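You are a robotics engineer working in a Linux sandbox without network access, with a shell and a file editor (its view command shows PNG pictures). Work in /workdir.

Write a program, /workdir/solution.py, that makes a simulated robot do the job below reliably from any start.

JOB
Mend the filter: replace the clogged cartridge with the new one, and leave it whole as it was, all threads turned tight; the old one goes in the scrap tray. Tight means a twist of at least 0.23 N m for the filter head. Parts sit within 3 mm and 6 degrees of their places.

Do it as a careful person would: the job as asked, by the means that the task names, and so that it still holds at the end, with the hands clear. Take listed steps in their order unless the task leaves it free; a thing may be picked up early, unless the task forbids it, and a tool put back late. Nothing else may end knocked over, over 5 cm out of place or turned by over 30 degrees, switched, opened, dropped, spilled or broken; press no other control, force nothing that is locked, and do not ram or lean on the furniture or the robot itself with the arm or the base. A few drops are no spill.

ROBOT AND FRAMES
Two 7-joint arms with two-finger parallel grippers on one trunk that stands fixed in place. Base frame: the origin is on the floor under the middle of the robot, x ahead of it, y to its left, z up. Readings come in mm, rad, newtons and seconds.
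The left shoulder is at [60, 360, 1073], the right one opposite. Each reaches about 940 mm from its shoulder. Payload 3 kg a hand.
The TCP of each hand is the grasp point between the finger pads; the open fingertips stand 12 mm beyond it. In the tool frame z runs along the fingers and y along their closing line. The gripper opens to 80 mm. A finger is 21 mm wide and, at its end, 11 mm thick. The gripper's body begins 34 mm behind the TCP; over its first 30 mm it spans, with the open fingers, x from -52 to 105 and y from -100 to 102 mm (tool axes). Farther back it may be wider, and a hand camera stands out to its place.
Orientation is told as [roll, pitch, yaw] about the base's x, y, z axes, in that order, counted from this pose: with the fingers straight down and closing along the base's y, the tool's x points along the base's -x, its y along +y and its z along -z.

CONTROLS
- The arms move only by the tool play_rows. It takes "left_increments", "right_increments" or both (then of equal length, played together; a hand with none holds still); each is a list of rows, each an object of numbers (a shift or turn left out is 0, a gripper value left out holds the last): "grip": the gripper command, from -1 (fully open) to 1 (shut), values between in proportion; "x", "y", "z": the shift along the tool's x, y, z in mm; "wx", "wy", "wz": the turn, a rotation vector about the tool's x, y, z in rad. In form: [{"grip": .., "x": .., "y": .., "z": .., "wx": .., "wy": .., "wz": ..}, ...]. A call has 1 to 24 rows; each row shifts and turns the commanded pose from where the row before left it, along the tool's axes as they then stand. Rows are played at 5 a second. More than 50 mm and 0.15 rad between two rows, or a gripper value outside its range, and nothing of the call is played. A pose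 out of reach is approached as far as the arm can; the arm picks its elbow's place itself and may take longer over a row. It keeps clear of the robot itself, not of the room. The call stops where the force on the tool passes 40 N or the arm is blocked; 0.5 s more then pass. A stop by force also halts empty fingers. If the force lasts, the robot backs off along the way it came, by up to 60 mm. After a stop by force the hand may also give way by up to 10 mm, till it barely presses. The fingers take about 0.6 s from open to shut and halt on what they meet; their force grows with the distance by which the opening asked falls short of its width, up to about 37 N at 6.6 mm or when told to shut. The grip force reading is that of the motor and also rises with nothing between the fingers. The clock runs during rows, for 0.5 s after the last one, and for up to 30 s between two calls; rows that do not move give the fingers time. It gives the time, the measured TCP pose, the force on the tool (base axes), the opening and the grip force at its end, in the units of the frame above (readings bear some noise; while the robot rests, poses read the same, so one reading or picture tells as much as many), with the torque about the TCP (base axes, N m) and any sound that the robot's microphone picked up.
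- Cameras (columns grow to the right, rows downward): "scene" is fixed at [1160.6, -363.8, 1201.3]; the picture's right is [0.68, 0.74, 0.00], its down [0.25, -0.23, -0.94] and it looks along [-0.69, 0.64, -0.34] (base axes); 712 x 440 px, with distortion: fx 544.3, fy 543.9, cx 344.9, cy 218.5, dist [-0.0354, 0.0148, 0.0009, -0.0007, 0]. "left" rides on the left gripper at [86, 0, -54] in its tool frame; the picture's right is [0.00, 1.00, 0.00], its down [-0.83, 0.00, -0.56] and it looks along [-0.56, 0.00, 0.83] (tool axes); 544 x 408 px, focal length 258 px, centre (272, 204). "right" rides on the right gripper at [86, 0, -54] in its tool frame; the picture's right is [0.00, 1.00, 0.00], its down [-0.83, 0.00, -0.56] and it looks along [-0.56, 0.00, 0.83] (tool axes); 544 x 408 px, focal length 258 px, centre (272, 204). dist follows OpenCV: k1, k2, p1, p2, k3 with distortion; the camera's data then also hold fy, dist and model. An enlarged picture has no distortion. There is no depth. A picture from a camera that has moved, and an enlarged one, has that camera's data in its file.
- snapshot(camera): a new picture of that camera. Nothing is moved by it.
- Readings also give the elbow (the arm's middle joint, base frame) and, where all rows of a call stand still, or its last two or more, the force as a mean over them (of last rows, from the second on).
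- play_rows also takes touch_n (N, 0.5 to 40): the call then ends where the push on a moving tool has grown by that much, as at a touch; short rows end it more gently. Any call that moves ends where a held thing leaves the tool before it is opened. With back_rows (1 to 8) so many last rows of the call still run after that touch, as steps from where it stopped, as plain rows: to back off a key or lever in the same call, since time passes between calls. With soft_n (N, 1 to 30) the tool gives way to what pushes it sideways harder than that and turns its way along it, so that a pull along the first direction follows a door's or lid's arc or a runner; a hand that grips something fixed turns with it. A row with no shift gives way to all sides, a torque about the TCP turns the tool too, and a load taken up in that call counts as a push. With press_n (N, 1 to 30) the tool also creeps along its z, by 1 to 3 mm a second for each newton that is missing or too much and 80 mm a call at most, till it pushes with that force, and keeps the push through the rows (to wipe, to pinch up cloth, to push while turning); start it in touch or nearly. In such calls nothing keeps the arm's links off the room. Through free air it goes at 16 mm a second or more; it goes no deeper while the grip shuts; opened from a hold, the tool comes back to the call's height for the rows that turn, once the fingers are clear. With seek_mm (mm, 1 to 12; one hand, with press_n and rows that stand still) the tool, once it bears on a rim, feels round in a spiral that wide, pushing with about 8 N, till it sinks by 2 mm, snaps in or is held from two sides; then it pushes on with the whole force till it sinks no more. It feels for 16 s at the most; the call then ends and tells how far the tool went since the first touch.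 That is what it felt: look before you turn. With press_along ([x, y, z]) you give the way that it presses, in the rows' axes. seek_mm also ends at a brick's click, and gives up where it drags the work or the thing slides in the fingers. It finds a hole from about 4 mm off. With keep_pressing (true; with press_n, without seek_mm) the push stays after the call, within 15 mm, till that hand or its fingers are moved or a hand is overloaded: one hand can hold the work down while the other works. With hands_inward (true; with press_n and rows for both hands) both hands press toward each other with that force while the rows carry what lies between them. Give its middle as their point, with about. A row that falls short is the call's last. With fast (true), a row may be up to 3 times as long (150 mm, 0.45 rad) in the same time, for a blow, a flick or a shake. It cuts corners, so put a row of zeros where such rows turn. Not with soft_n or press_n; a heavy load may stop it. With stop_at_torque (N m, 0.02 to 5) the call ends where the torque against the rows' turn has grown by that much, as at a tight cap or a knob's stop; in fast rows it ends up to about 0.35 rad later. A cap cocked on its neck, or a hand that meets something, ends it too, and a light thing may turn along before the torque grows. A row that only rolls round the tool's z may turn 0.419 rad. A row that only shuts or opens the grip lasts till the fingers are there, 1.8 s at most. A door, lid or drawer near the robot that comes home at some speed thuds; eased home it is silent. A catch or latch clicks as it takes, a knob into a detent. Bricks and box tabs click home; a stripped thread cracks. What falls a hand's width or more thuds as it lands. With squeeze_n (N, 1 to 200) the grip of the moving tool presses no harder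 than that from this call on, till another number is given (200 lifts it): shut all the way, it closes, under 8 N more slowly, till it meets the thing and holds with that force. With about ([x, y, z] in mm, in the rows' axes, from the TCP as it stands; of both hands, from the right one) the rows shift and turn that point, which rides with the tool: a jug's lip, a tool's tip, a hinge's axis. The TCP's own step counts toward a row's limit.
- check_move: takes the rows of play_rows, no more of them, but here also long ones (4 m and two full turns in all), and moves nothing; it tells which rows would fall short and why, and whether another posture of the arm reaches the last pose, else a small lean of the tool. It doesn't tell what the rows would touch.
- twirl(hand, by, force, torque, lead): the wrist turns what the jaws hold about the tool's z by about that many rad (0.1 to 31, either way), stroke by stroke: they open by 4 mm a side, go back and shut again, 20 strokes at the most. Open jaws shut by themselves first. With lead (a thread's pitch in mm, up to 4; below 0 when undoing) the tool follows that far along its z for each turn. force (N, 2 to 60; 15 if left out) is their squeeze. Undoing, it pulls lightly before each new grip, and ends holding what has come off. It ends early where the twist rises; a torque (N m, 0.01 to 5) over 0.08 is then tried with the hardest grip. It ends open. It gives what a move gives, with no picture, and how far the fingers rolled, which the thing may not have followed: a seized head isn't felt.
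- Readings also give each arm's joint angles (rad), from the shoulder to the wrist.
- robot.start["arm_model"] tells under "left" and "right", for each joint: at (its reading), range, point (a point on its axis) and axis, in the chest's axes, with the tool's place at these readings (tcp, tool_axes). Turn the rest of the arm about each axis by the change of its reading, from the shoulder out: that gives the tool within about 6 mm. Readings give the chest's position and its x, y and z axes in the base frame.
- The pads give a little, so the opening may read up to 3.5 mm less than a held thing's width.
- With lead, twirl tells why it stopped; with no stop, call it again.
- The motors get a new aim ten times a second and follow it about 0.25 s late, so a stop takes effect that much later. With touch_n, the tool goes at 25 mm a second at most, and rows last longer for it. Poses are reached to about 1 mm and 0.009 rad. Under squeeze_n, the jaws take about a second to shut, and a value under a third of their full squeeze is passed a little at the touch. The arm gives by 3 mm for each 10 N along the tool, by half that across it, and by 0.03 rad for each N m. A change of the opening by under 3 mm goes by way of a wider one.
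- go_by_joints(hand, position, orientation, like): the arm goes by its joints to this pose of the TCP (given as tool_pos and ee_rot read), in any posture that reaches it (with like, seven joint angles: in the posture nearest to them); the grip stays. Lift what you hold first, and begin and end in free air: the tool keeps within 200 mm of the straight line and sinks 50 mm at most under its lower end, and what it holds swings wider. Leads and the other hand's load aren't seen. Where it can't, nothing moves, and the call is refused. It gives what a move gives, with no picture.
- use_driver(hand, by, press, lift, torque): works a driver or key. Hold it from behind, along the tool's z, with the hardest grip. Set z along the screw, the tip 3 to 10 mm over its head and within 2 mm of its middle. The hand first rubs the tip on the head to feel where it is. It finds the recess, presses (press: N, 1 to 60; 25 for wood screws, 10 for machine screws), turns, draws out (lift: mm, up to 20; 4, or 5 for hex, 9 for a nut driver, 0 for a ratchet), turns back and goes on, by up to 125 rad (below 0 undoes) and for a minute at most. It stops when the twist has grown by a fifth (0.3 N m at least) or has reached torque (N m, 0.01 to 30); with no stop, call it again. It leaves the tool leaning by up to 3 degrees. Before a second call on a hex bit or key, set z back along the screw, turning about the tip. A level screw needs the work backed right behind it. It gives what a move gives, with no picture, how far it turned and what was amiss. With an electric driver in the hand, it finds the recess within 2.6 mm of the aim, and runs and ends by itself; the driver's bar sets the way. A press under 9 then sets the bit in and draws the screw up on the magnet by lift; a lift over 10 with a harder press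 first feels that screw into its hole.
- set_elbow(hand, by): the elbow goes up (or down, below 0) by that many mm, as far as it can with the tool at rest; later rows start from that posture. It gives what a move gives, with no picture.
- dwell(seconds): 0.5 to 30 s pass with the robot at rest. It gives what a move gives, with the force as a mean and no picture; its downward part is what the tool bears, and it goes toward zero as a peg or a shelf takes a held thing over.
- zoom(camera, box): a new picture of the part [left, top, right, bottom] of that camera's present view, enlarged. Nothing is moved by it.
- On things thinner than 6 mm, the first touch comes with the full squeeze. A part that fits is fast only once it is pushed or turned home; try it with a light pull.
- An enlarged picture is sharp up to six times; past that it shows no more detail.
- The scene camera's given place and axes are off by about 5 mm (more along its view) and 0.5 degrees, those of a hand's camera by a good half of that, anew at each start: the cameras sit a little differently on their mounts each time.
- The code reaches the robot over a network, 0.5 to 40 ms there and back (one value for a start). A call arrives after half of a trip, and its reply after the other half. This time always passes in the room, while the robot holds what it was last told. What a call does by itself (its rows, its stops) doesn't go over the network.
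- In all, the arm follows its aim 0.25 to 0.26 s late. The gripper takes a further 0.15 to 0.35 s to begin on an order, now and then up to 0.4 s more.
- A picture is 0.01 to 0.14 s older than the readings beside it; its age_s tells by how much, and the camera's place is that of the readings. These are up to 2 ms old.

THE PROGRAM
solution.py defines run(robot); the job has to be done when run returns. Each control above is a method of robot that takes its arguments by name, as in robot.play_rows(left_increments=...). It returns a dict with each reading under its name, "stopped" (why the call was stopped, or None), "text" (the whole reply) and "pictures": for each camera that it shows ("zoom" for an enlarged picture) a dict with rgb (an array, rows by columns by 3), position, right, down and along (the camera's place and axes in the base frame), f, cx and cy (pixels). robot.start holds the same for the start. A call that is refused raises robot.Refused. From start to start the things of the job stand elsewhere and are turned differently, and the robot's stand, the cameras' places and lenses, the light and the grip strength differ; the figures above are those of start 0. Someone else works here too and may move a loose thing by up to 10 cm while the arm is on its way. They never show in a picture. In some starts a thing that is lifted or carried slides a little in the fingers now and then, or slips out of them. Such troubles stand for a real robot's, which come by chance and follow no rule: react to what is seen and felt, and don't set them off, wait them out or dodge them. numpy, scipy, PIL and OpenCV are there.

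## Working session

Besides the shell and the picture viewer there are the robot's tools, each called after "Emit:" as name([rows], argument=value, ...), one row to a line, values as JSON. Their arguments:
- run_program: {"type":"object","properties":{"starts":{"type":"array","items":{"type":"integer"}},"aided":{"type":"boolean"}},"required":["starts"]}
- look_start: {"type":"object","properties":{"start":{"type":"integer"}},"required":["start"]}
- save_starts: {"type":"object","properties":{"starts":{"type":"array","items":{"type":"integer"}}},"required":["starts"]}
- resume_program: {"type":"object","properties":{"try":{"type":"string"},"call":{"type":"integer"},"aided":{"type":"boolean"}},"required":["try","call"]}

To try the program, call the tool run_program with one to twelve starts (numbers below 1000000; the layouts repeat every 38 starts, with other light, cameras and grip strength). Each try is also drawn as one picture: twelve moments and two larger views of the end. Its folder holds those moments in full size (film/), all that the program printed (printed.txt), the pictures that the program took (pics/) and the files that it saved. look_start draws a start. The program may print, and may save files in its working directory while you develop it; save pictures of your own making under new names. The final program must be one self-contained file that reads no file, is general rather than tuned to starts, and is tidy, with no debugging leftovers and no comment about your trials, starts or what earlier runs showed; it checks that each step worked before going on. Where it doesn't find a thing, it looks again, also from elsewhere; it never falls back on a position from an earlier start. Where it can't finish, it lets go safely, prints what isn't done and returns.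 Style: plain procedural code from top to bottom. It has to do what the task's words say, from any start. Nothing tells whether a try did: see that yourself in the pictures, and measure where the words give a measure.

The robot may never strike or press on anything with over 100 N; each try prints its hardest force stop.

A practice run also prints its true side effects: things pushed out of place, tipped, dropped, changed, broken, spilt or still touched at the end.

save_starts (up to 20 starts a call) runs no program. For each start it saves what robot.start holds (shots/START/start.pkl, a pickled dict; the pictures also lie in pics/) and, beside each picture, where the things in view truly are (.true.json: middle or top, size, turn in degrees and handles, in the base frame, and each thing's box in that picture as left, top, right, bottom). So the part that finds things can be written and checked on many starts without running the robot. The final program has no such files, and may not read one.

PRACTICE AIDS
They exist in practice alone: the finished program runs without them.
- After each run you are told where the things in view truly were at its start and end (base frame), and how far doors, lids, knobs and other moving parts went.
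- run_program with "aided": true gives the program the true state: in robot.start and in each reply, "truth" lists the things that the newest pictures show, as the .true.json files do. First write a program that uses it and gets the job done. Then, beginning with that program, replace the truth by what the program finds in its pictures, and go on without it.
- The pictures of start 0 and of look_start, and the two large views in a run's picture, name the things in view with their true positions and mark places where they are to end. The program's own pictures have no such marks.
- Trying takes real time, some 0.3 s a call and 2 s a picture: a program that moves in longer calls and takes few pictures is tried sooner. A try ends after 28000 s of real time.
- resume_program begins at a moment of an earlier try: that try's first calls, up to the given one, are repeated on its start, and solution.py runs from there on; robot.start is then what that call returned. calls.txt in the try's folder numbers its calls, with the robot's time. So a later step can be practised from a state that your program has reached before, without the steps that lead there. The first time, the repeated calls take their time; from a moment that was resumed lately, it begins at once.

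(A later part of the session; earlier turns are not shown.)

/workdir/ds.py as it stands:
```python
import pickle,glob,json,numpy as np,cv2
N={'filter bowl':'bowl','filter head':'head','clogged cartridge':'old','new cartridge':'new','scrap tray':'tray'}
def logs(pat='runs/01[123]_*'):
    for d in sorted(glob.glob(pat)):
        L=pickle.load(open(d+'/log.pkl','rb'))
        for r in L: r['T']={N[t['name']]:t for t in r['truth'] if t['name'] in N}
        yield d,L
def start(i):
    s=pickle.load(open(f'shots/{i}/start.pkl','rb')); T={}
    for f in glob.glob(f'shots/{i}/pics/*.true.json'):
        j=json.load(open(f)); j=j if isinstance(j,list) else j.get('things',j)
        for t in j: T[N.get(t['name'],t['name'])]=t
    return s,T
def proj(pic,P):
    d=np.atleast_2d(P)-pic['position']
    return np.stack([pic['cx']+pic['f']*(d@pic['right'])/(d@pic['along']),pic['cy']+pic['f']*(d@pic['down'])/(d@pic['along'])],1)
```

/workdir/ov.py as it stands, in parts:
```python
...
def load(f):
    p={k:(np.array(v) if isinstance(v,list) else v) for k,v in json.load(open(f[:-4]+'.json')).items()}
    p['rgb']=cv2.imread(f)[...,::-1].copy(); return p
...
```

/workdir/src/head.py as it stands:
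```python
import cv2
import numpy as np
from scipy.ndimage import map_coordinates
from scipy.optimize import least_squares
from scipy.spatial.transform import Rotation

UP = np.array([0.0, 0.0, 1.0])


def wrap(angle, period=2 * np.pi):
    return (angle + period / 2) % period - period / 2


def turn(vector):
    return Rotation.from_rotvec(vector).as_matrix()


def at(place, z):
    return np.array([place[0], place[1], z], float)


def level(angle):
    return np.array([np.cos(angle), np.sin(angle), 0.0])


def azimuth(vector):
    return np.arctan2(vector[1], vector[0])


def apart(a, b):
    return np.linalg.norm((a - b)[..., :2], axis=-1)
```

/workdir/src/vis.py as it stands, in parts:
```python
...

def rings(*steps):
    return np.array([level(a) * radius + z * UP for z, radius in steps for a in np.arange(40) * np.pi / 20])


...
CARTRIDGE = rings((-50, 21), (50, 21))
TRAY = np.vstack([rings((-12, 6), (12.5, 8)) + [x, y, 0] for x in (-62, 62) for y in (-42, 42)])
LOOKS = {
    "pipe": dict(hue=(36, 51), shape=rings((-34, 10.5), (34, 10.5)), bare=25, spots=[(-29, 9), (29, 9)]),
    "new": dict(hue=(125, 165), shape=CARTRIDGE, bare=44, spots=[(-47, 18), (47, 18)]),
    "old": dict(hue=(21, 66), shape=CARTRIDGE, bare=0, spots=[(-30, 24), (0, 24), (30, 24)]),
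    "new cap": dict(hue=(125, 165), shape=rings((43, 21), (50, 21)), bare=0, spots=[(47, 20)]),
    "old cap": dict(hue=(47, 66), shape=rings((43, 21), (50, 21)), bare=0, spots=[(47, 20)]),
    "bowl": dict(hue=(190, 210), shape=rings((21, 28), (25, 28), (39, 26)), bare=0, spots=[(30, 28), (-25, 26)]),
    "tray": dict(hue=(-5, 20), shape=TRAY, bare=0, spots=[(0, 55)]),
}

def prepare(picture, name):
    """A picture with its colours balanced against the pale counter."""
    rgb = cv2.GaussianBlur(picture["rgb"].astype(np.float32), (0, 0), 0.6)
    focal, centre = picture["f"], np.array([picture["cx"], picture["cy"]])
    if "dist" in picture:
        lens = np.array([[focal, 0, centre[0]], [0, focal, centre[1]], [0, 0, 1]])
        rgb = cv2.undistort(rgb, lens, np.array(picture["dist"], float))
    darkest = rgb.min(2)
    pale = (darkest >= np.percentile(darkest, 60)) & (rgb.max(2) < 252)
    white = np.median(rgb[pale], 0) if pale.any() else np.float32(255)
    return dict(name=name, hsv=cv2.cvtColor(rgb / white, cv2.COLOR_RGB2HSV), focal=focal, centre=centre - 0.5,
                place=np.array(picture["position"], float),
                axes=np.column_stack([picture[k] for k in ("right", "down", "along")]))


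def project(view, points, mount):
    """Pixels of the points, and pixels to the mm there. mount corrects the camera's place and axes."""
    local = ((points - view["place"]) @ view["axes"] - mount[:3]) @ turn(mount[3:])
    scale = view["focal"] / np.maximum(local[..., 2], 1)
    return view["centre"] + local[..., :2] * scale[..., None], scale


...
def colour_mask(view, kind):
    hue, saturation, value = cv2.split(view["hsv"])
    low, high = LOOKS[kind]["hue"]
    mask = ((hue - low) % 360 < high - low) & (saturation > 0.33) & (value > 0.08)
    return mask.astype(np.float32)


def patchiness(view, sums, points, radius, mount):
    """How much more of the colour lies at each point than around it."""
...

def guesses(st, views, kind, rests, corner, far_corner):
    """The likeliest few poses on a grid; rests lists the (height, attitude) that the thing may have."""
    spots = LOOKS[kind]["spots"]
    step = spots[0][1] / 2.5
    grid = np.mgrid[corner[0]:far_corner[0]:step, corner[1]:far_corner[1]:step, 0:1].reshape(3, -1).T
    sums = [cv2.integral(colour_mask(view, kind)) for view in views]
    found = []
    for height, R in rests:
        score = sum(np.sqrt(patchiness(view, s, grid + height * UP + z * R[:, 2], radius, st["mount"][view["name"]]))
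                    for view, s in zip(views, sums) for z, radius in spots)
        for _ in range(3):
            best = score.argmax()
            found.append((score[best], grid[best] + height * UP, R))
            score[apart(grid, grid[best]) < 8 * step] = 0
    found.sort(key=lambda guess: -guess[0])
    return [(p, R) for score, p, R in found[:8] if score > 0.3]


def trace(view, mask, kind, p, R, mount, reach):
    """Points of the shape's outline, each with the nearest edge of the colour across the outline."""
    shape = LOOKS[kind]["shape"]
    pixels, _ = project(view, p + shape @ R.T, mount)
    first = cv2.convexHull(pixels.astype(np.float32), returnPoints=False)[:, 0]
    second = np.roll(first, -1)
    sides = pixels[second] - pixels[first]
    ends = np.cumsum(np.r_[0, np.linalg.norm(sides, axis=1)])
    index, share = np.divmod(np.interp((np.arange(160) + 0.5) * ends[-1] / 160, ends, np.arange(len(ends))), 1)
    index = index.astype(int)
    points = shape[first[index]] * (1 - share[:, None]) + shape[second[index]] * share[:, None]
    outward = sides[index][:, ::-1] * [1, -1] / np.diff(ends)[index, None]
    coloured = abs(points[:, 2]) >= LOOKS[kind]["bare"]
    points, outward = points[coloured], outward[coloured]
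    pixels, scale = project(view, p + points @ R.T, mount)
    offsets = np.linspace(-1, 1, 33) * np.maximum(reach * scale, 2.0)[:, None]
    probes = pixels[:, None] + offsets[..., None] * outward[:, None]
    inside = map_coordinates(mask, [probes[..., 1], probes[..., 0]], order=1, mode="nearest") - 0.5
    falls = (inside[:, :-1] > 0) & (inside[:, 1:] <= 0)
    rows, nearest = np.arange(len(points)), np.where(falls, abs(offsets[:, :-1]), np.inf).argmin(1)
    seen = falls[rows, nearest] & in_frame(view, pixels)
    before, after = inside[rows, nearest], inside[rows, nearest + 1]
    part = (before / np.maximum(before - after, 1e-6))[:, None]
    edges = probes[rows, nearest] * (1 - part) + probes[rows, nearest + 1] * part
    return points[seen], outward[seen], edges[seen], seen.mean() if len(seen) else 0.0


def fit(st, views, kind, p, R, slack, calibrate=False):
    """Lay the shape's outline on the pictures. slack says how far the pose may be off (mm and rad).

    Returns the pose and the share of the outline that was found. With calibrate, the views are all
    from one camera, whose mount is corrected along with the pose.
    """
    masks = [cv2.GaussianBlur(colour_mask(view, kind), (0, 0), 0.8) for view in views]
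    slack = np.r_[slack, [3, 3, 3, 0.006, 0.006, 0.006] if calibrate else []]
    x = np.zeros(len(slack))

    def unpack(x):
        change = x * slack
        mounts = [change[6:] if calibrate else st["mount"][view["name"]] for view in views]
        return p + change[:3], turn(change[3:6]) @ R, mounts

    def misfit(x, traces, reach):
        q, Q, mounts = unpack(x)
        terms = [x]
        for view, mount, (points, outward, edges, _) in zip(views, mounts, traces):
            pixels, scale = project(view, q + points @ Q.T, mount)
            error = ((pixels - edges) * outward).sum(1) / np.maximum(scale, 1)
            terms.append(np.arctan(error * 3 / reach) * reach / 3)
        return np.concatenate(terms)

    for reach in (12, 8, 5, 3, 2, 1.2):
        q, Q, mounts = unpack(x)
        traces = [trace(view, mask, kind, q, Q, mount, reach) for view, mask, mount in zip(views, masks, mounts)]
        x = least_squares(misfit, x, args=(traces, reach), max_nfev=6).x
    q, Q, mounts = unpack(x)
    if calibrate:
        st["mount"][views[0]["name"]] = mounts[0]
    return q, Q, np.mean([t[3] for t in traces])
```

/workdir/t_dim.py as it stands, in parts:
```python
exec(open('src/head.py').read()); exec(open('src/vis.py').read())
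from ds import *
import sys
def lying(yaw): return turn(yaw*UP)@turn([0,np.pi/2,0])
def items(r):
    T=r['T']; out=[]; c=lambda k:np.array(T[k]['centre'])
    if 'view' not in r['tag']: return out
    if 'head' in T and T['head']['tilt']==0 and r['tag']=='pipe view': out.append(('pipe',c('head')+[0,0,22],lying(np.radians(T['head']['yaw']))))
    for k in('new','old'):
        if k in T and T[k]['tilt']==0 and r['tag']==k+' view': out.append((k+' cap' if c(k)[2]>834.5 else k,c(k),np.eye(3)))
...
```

View /workdir/v/a.png

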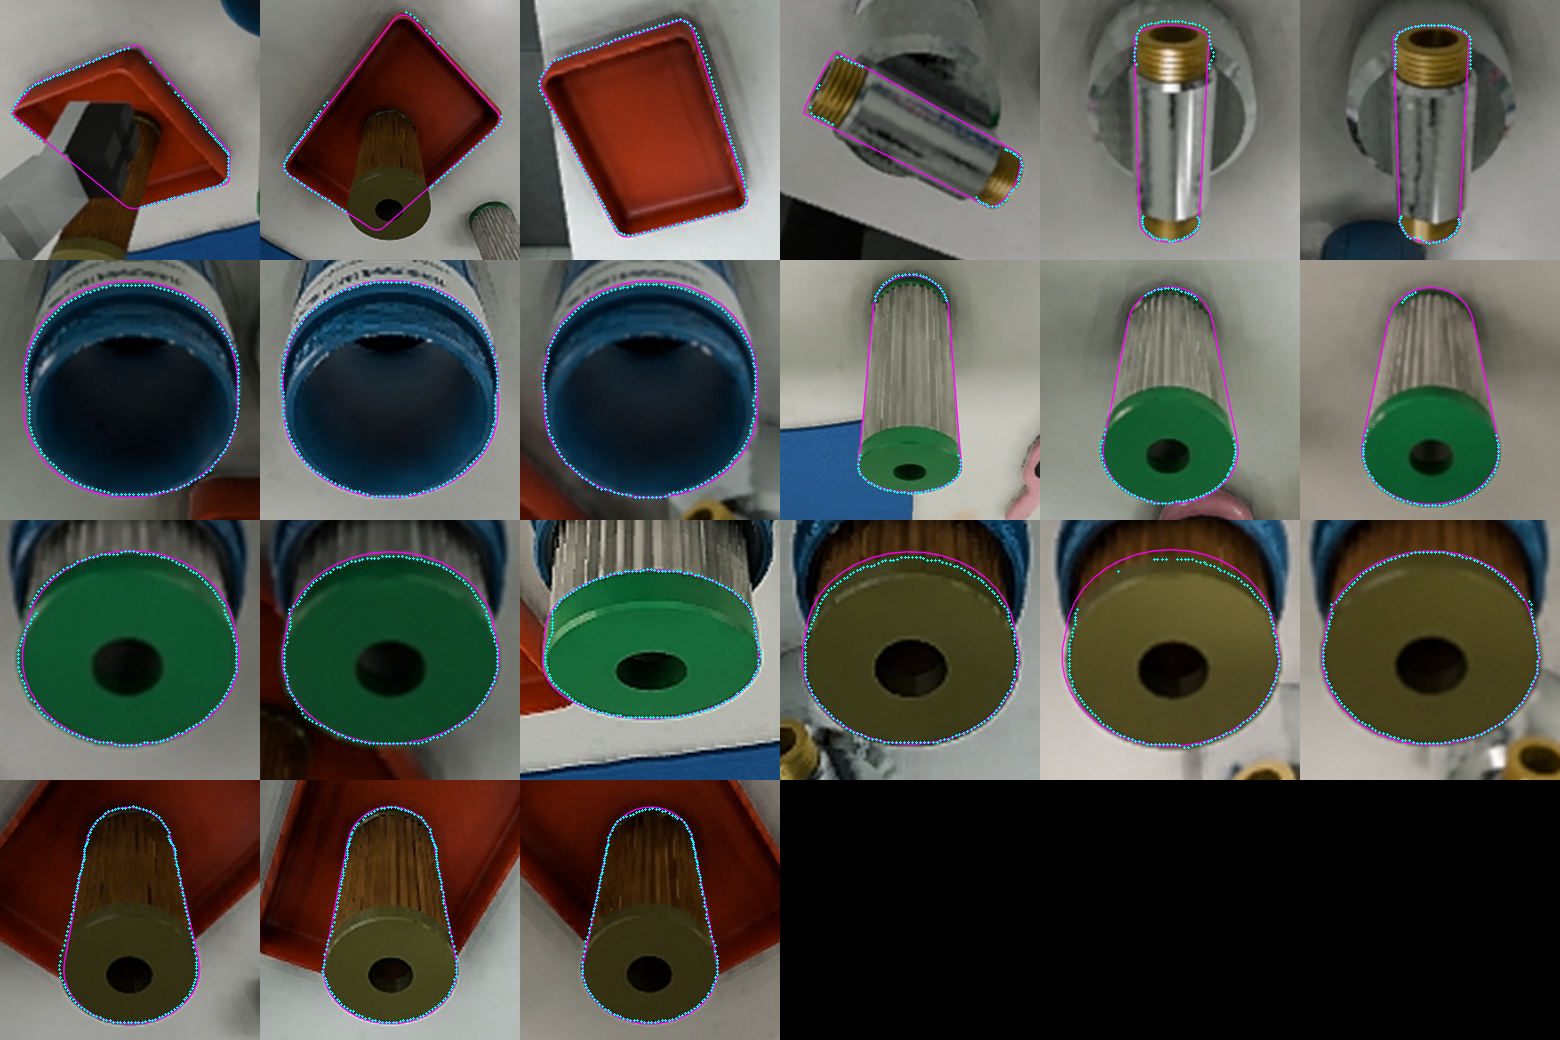

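```bash
cd /workdir && python3 - <<'E'
s=open('src/vis.py').read()
s=s.replace('''TRAY = np.vstack([rings((-12, 6), (12.5, 8)) + [x, y, 0] for x in (-62, 62) for y in (-42, 42)])''','''TRAY = np.vstack([rings((-12, 6), (12.5, 8)) + [x, y, 0] for x in (-62, 62) for y in (-42, 42)]) @ lying(0)''')
s=s.replace("spots=[(0, 55)]","spots=[(-22, 42), (22, 42)]")
s=s.replace("[3, 3, 3, 0.006, 0.006, 0.006]","[2.5, 2.5, 5, 0.006, 0.006, 0.006]")
s=s.replace("for reach in (12, 8, 5, 3, 2, 1.2):","for reach in np.geomspace(6 + LOOKS[kind][\"spots\"][0][1] / 2, 1.2, 7):")
open('src/vis.py','w').write(s)
open('src/head.py','a').write('''

def lying(yaw):
    """The attitude of a thing whose own z is level and points along yaw."""
    return turn(yaw * UP) @ turn([0, np.pi / 2, 0])
''')
E
cat > t_coarse.py <<'E'
exec(open('src/head.py').read()); exec(open('src/vis.py').read())
from ds import *
import time
for i in range(38):
    s,T=start(i); st=dict(mount={k:np.zeros(6) for k in('left','right','scene')})
    views=[prepare(p,n) for n,p in s['pictures'].items()]
    c=lambda k:np.array(T[k]['centre']); t0=time.time()
    lo,hi=np.array([400,-500]),np.array([1050,500])
    g=guesses(st,views,'tray',[(z,lying(y)) for z in range(600,1000,10) for y in np.arange(4)*np.pi/4],lo,hi)
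    p,R,q=fit(st,views,'tray',*g[0],[20,20,20,.002,.002,.5]); top=p[2]-12.5
    out=f"{i} tray {(g[0][0]-c('tray')).round()} {(p-c('tray')).round()} q{q:.1f} yaw{np.degrees(wrap(azimuth(R[:,2])-np.radians(T['tray']['yaw']),np.pi)):.0f}"
    for k,z,key in(('bowl',39,'bowl'),('new',50,'new')):
        g=guesses(st,views,k,[(top+z,np.eye(3))],lo,hi); out+=f" | {k} {[int(apart(p,c(key))) for p,_ in g]}"
    g=guesses(st,views,'pipe',[(top+121,lying(y)) for y in np.arange(8)*np.pi/8],lo,hi); out+=f" | pipe {[int(apart(p,c('head'))) for p,_ in g][:4]}"
    print(out,round(time.time()-t0,1))
E
python3 t_coarse.py
```

```text
0 tray [9. 2. 8.] [1. 2. 3.] q0.9 yaw0 | bowl [9, 111, 100] | new [2, 222, 143] | pipe [4, 4, 42, 51] 3.5
1 tray [  4. -20.   8.] [ 5. -4. -1.] q0.7 yaw-1 | bowl [8, 133, 85] | new [3, 460, 132] | pipe [1, 6, 34, 11] 3.7
2 tray [ -8. -16.   8.] [ 1. -7. -7.] q0.8 yaw-0 | bowl [12, 122, 236] | new [8, 527, 608] | pipe [6, 11, 44, 16] 3.9
3 tray [ 1. -7. -2.] [-2. -1. -3.] q0.7 yaw-1 | bowl [6, 151, 96] | new [4, 282, 331] | pipe [2, 2, 60, 35] 3.8
4 tray [-3.  2. -2.] [-0. -3. -6.] q0.9 yaw0 | bowl [2, 158, 90] | new [6, 100, 305] | pipe [7, 12, 61, 34] 3.8
5 tray [-7.  2. -2.] [-1.  1. -4.] q0.7 yaw0 | bowl [16, 125, 285] | new [5, 269, 192] | pipe [1, 5, 11, 42] 3.7
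6 tray [-8. -7.  8.] [-4.  2.  4.] q0.7 yaw1 | bowl [8, 135, 91] | new [12, 138, 95] | pipe [2, 11, 45, 9] 3.4
7 tray [10.  2. -2.] [ 1.  1. -1.] q0.7 yaw-1 | bowl [2, 148, 90] | new [1, 152, 97] | pipe [7, 5, 47, 33] 3.4
8 tray [ -8. -15.   8.] [ 1. -3.  0.] q0.8 yaw0 | bowl [6, 128, 95] | new [5, 102, 390] | pipe [4, 4, 51, 50] 3.3
9 tray [-7.  1.  8.] [-5. -1.  5.] q0.6 yaw-0 | bowl [8, 135, 219] | new [9, 282, 389] | pipe [3, 5, 6, 53] 4.0
10 tray [ 10.   1. -12.] [ 4. -7. -1.] q0.6 yaw0 | bowl [11, 113, 265] | new [1, 479, 140] | pipe [6, 6, 35, 40] 3.6
11 tray [ -6. -13.   8.] [-1. -1.  2.] q0.9 yaw0 | bowl [10, 93, 100] | new [3, 156, 97] | pipe [4, 1, 44, 47] 4.3
12 tray [-25. -34.  18.] [-10. -31.  22.] q0.1 yaw70 | bowl [49, 59, 158] | new [37, 40, 125] | pipe [352, 388, 353, 365] 3.9
13 tray [ 5.  1. -2.] [ 7.  1. -2.] q0.6 yaw1 | bowl [6, 105, 87] | new [7, 185, 366] | pipe [5, 6, 47, 60] 3.5
14 tray [-8.  2.  8.] [1. 5. 4.] q0.6 yaw0 | bowl [13, 96, 94] | new [5, 404, 116] | pipe [1, 4, 44, 36] 2.2
15 tray [-8.  1.  8.] [-6. -5.  1.] q0.8 yaw-0 | bowl [11, 131, 189] | new [4, 272, 132] | pipe [6, 14, 27, 53] 2.9
16 tray [ -3. -17.   8.] [7. 5. 2.] q0.7 yaw0 | bowl [6, 93] | new [3, 168, 159] | pipe [6, 10, 28, 43] 2.4
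17 tray [ 9.  2. -2.] [  2.   4. -10.] q0.6 yaw0 | bowl [8, 116, 301] | new [7, 232, 296] | pipe [12, 18, 12, 24] 2.3
18 tray [-8.  1. -2.] [ 1.  1. -1.] q0.7 yaw0 | bowl [27, 130, 81] | new [3, 304, 58] | pipe [4, 51, 2, 51] 2.6
19 tray [-8.  2.  8.] [-10.  -3.  10.] q0.7 yaw-0 | bowl [15, 140, 111] | new [11, 274, 91] | pipe [38, 53, 15, 44] 3.2
20 tray [ 0.  3. -2.] [0. 3. 0.] q0.8 yaw0 | bowl [10, 105, 200] | new [4, 292, 64] | pipe [5, 61, 34, 11] 3.6
21 tray [ 25.  18. -12.] [-3.  0.  5.] q0.8 yaw-0 | bowl [17, 162] | new [10, 448, 126] | pipe [1, 2, 59, 60] 2.2
22 tray [ -4. -19.   8.] [-0.  3.  1.] q0.8 yaw0 | bowl [11, 140, 96] | new [3, 382, 323] | pipe [11, 11, 46, 29] 2.3
23 tray [-13.   1.   8.] [-3. -1.  3.] q0.7 yaw-0 | bowl [13, 121, 252] | new [8, 327, 85] | pipe [5, 2, 15, 56] 3.1
24 tray [-8. -8.  8.] [ 2. -1. -2.] q0.9 yaw0 | bowl [12, 130] | new [3, 219, 83] | pipe [6, 29, 6, 22] 2.7
25 tray [ 4. -5. -2.] [ 3. -5. -1.] q0.8 yaw1 | bowl [5, 87, 94] | new [2, 153, 128] | pipe [6, 3, 17, 34] 3.5
26 tray [-29. -17.   8.] [ 2. -7.  2.] q0.4 yaw-9 | bowl [1, 127, 93] | new [5, 227, 103] | pipe [44, 2, 38, 8] 2.4
27 tray [-41.   2.   8.] [-23. -19.   5.] q0.4 yaw-90 | bowl [19, 140, 98] | new [2, 266, 85] | pipe [6, 3, 36, 53] 2.2
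28 tray [-24.   2.  -2.] [-17. -14. -12.] q0.2 yaw-90 | bowl [7, 152, 83] | new [2, 344, 102] | pipe [27, 28, 385, 20] 2.1
29 tray [-12.   1.   8.] [-1.  4.  7.] q0.6 yaw0 | bowl [11, 116] | new [9, 512, 230] | pipe [4, 6, 42, 32] 2.9
30 tray [-7.  2. -2.] [-5. -0. -1.] q0.7 yaw-0 | bowl [13, 176, 249] | new [5, 333, 53] | pipe [8, 1, 39, 63] 2.8
31 tray [ 9.  1. -2.] [-1. -1. -1.] q0.6 yaw-0 | bowl [12, 117, 401] | new [2, 283, 405] | pipe [4, 6, 29, 50] 2.8
32 tray [-9. -8.  8.] [-4. -3.  6.] q0.8 yaw-0 | bowl [10, 128, 312] | new [5, 157, 107] | pipe [3, 7, 59, 52] 3.5
33 tray [-12.  -9.  18.] [-1. -7. 10.] q0.5 yaw0 | bowl [16, 104, 111] | new [13, 256, 124] | pipe [7, 3, 22, 29] 3.2
34 tray [ -7. -16.  18.] [ 2. -4.  3.] q0.8 yaw-0 | bowl [8, 95, 100] | new [7, 170, 351] | pipe [4, 59, 33, 50] 2.7
35 tray [-8. 18. -2.] [-1. -1.  1.] q0.5 yaw-0 | bowl [14, 242, 97] | new [7, 348, 53] | pipe [52, 30, 23, 41] 2.2
36 tray [  3. -15.  -2.] [ 2. -1. -3.] q0.6 yaw0 | bowl [4, 118, 89] | new [15, 76, 211] | pipe [10, 3, 53, 32] 2.2
37 tray [-8.  2. -2.] [ 0.  1. -5.] q0.9 yaw0 | bowl [16, 143, 123] | new [4, 107, 139] | pipe [2, 58, 60, 51] 2.4
```

```bash
cd /workdir && cat > src/head.py <<'E'
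"""Replace the clogged cartridge of a shower filter.

The filter is carried to the counter's edge, where one hand can hold the bowl from the front while
the other turns the head from above. Lengths are in mm and angles in rad, in the base frame.
"""
import cv2
import numpy as np
from scipy.ndimage import map_coordinates, maximum_filter1d
from scipy.optimize import least_squares
from scipy.spatial.transform import Rotation


class Trouble(Exception):
    """A step did not go as it should."""


# ---------------------------------------------------------------- geometry

UP = np.array([0.0, 0.0, 1.0])
FINGERS_DOWN = np.diag([-1.0, 1.0, -1.0])


def wrap(angle, period=2 * np.pi):
    return (angle + period / 2) % period - period / 2


def turn(vector):
    return Rotation.from_rotvec(vector).as_matrix()


def at(place, z):
    return np.array([place[0], place[1], z], float)


def level(angle):
    return np.array([np.cos(angle), np.sin(angle), 0.0])


def azimuth(vector):
    return np.arctan2(vector[1], vector[0])


def apart(a, b):
    return np.linalg.norm((a - b)[..., :2], axis=-1)


def tilt(R):
    return np.arccos(np.clip(R[2, 2], -1, 1))


def upright(yaw):
    return turn(yaw * UP)


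def lying(yaw):
    return upright(yaw) @ turn([0, np.pi / 2, 0])


def attitude(yaw, lean=0.0):
    """The tool pointing down, leaning toward yaw, with its camera on the side away from yaw."""
    return upright(yaw) @ turn([0, -lean, 0]) @ FINGERS_DOWN


def heading(R):
    return np.arctan2(-R[0, 1], R[1, 1])


def rings(steps, count=40):
    """Points round the z axis for each (z, radius)."""
    return np.array([radius * level(a) + z * UP for z, radius in steps for a in np.arange(count) * 2 * np.pi / count])


def block(x, y, z, step):
    axes = [np.linspace(low, high, int(np.ceil((high - low) / step)) + 1) for low, high in (x, y, z)]
    return np.stack(np.meshgrid(*axes), -1).reshape(-1, 3)
E
cat > src/parts.py <<'E'


# ---------------------------------------------------------------- the parts

# A part's pose is its middle and its axes: z up when it stands, x along the pipe or the tray.
# The middle of the head, and of the whole filter, is that of the cross pipe.
STANDS = {"filter": 121, "head": 56, "bowl": 39, "old": 50, "new": 50, "tray": 12.5}
BOWL_FLOOR = 5
TRAY_FLOOR = 4
THREAD_PITCH = 3
THREAD_DEPTH = 8
TIGHT = 0.42

CARTRIDGE = rings([(z, 21) for z in range(-50, 51, 20)] + [(50, 8)], 16)
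BOWL = rings([(z, 28) for z in range(-39, 40, 26)], 20)
HEAD = np.vstack([rings([(-56, 29), (-34, 29), (-12, 29)], 20),
                  rings([(z, 12) for z in range(-34, 35, 17)], 8) @ lying(0).T])
TRAY = block((-70, 70), (-50, 50), (12.5, 12.5), 10)
TRAY[(abs(TRAY[:, 0]) < 65) & (abs(TRAY[:, 1]) < 45), 2] = TRAY_FLOOR - 12.5
SOLIDS = {"filter": np.vstack([HEAD, BOWL - 82 * UP]), "head": HEAD, "bowl": BOWL,
          "old": CARTRIDGE, "new": CARTRIDGE, "tray": TRAY}

# How the parts look: a hue, a convex shape with a stretch (axis, from, to) that lacks the hue,
# and the middles of the patches of that hue with their radius.
GREEN, OLIVE = (125, 165), (47, 66)
LOOKS = {
    "pipe": dict(hue=(36, 51), shape=rings([(-34, 10.5), (34, 10.5)]) @ lying(0).T, bare=(0, -25, 25),
                 patches=[(-29, 0, 0), (29, 0, 0)], radius=9),
    "bowl": dict(hue=(190, 210), shape=rings([(-39, 25), (-35, 27.5), (25, 27.7), (39, 25.7)]), bare=(2, -8, 22),
                 patches=[(0, 0, -25), (0, 0, 30)], radius=27),
    "new": dict(hue=GREEN, shape=rings([(-50, 21), (50, 21)]), bare=(2, -44, 44),
                patches=[(0, 0, -47), (0, 0, 47)], radius=18),
    "old": dict(hue=(21, 66), shape=rings([(-50, 20.8), (50, 20.8)]), bare=(2, 0, 0),
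                patches=[(0, 0, -30), (0, 0, 0), (0, 0, 30)], radius=24),
    "new cap": dict(hue=GREEN, shape=rings([(43, 21), (50, 21)]), bare=(2, 0, 0), patches=[(0, 0, 47)], radius=20),
    "old cap": dict(hue=OLIVE, shape=rings([(44, 20.8), (50, 20.8)]), bare=(2, 0, 0), patches=[(0, 0, 47)], radius=20),
    "tray": dict(hue=(-5, 20), bare=(2, 0, 0), patches=[(-22, 0, 0), (22, 0, 0)], radius=42,
                 shape=np.vstack([rings([(-12, 6), (12.5, 8)]) + [x, y, 0] for x in (-62, 62) for y in (-42, 42)])),
}

# The ways a part may rest: its look, its heights over the counter, its attitudes and how far
# the height and the tilt may differ from these.
HALF_TURN = np.arange(12) * np.pi / 12
ANY_YAW = [upright(yaw) for yaw in HALF_TURN]
ON_ITS_SIDE = [lying(yaw) for yaw in HALF_TURN]
RESTS = {
    "filter": [("pipe", [121], ANY_YAW, 0.5, 0.005)],
    "head": [("pipe", [130, 58], ANY_YAW, 3, 0.03), ("pipe", [29, 12], ANY_YAW, 5, 0.3)],
    "bowl": [("bowl", [39], [upright(0)], 0.3, 0.002)],
    "old": [("old cap", [53], [upright(0)], 2, 0.01), ("old", [23], ON_ITS_SIDE, 5, 0.15)],
    "new": [("new cap", [52], [upright(0)], 2, 0.01), ("new", [23], ON_ITS_SIDE, 5, 0.15)],
    "tray": [("tray", [12.5], ANY_YAW, 0.5, 0.002)],
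}
E
python3 - <<'E'
s=open('/workdir/src/vis.py').read()
a=s.index('def rings'); b=s.index('def prepare')
s=s[:a]+s[b:]
s=s.replace("kind","look")
a=s.index('def guesses'); b=s.index('def trace')
s=s[:a]+'''def guesses(st, views, look, heights, attitudes, middle, span):
    """The likeliest few poses within span of middle, each with its score."""
    radius = LOOKS[look]["radius"]
    grid = block(*[(m - span, m + span) for m in middle[:2]], (0, 0), radius / 2.5)
    sums = [cv2.integral(colour_mask(view, look)) for view in views]
    found = []
    for z in heights:
        for R in attitudes:
            score = sum(np.sqrt(patchiness(view, s, grid + z * UP + R @ patch, radius, st["mount"][view["name"]]))
                        for view, s in zip(views, sums) for patch in LOOKS[look]["patches"])
            for _ in range(3):
                best = score.argmax()
                found.append((score[best] / len(LOOKS[look]["patches"]), grid[best] + z * UP, R))
                score[apart(grid, grid[best]) < 3 * radius] = 0
    return sorted((guess for guess in found if guess[0] > 0.2), key=lambda guess: -guess[0])[:6]


'''+s[b:]
s=s.replace('''    coloured = abs(points[:, 2]) >= LOOKS[look]["bare"]
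''','''    axis, low, high = LOOKS[look]["bare"]
    coloured = (points[:, axis] <= low) | (points[:, axis] >= high)
''')
s=s.replace('LOOKS[look]["spots"][0][1]','LOOKS[look]["radius"]')
open('/workdir/src/vis.py','w').write(s)
E
cat > vl.py <<'E'
for f in ('head','parts','vis'): exec(open(f'/workdir/src/{f}.py').read())
from ds import *
MM=pickle.load(open('/workdir/v/mounts.pkl','rb'))
def overlay(rgb,v,k,p,R,m,size=260):
    P,o,e,q=trace(v,cv2.GaussianBlur(colour_mask(v,k),(0,0),.8),k,p,R,m,1.2)
    u,s=project(v,p+LOOKS[k]['shape']@R.T,m); c=(u.min(0)+u.max(0))/2; h=np.ptp(u,axis=0).max()*.7; z=size/2/h
    im=cv2.warpAffine(rgb[:,:,::-1].copy(),np.array([[z,0,size/2-z*c[0]],[0,z,size/2-z*c[1]]]),(size,size),flags=cv2.INTER_CUBIC)
    cv2.polylines(im,[np.int32(cv2.convexHull(np.float32((u-c)*z+size/2))*16)],True,(255,0,255),1,cv2.LINE_AA,4)
    for x in (e-c)*z+size/2: cv2.circle(im,tuple(map(int,x+.5)),1,(255,255,0),-1)
    cv2.putText(im,f'{k} {q:.2f}',(3,14),0,.5,(0,255,255),1); return im
def sheet(A,out='/workdir/v/a.png',cols=6):
    A=A+[A[0]*0]*(-len(A)%cols); cv2.imwrite(out,np.vstack([np.hstack(A[i:i+cols]) for i in range(0,len(A),cols)]))
E
cat > t_held.py <<'E'
exec(open('vl.py').read())
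S={}; ims={}
for d,L in logs():
    st=dict(mount={h:MM.get((d,h)) for h in('left','right')})
    for r in L:
        if st['mount'][r['hand']] is None: continue
        T=r['T']; w=r['tag'].split(); jobs=[]
        if w[-1]=='arrived' and r['opening']>10:
            k={'filter':'head'}.get(w[0],w[0]); t=T[k]; c=np.array(t['centre'])+(22*UP if k=='head' else 0)
            p0=r['p']-(2.5 if k=='head' else 40)*UP
            jobs.append(('held '+w[0],'pipe' if k=='head' else k,p0,upright(heading(r['R'])),[3,3,4,.1,.1,.05],c,t['tilt']))
            if w[0] in('new','head') and r['p'][2]>940 and 'bowl' in T: c=np.array(T['bowl']['centre']); jobs.append(('bowl under '+w[0],'bowl',c+[3,-3,0],np.eye(3),[8,8,.3,.002,.002,.002],c,0))
            if w[0]=='old': c=np.array(T['tray']['centre'])+[0,0,.5]; jobs.append(('tray under','tray',c+[5,-5,0],upright(np.radians(T['tray']['yaw'])),[8,8,.3,.002,.002,.2],c,0))
        if r['tag'] in('bowl view','new view','old view','pipe view') and 'bowl' in T and apart(r['p'],np.array(T['bowl']['centre']))<20: c=np.array(T['bowl']['centre']); jobs.append(('bowl in '+r['tag'],'bowl',c+[3,-3,0],np.eye(3),[8,8,.3,.002,.002,.002],c,0))
        if not jobs: continue
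        v=prepare(r['full'],r['hand'])
        for name,k,p0,R0,sl,c,tl in jobs:
            p,R,q=fit(st,[v],k,p0,R0,sl); e=p-c
            S.setdefault(name,[]).append((apart(p,c),abs(e[2]),abs(np.degrees(tilt(R))-tl),q))
            if len(ims.setdefault(name,[]))<2 and np.random.rand()<.3: ims[name].append(overlay(r['full']['rgb'],v,k,p,R,st['mount'][r['hand']]))
for k,v in S.items(): print(k,len(v),np.percentile(v,[0,50,90,100],axis=0).T.round(2).tolist())
sheet([i for v in ims.values() for i in v])
E
python3 t_held.py
```

```text
bowl in pipe view 120 [[0.3, 1.65, 2.92, 4.31], [0.0, 0.0, 0.01, 0.03], [0.0, 0.0, 0.0, 0.0], [0.0, 0.25, 0.3, 0.41]]
held filter 28 [[0.19, 1.09, 2.0, 2.8], [0.04, 1.34, 1.93, 4.02], [0.06, 0.67, 1.13, 1.58], [0.58, 0.74, 0.78, 0.79]]
held head 28 [[0.13, 1.25, 2.44, 28.37], [0.01, 1.56, 2.57, 8.49], [0.06, 0.62, 2.58, 42.99], [0.61, 0.74, 0.78, 0.78]]
bowl in old view 14 [[0.45, 0.91, 1.9, 2.22], [0.0, 0.04, 0.05, 0.06], [0.0, 0.0, 0.01, 0.01], [0.48, 0.53, 0.59, 0.63]]
held old 14 [[0.36, 0.93, 1.78, 2.15], [0.01, 0.73, 2.14, 2.59], [0.01, 0.36, 0.73, 1.14], [0.97, 1.0, 1.0, 1.0]]
tray under 14 [[0.38, 1.6, 3.05, 3.52], [0.01, 0.13, 0.24, 0.39], [0.0, 0.01, 0.01, 0.02], [0.54, 0.78, 0.83, 0.87]]
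bowl in bowl view 14 [[0.16, 0.64, 1.22, 1.69], [0.01, 0.07, 0.18, 0.22], [0.01, 0.02, 0.03, 0.04], [0.87, 0.9, 0.94, 0.94]]
held new 14 [[0.57, 0.98, 1.77, 2.92], [0.43, 1.98, 2.65, 4.93], [0.16, 0.68, 2.13, 2.57], [0.56, 0.9, 0.94, 0.95]]
bowl under new 14 [[0.18, 0.91, 1.39, 2.71], [0.01, 0.03, 0.05, 0.06], [0.0, 0.01, 0.02, 0.02], [0.34, 0.5, 0.57, 0.58]]
bowl in new view 14 [[0.22, 1.02, 1.47, 1.71], [0.0, 0.04, 0.06, 0.1], [0.0, 0.01, 0.01, 0.01], [0.47, 0.54, 0.6, 0.62]]
bowl under head 14 [[1.27, 17.7, 19.0, 20.15], [0.0, 0.01, 0.01, 0.03], [0.0, 0.0, 0.01, 0.01], [0.17, 0.2, 0.27, 0.39]]
```

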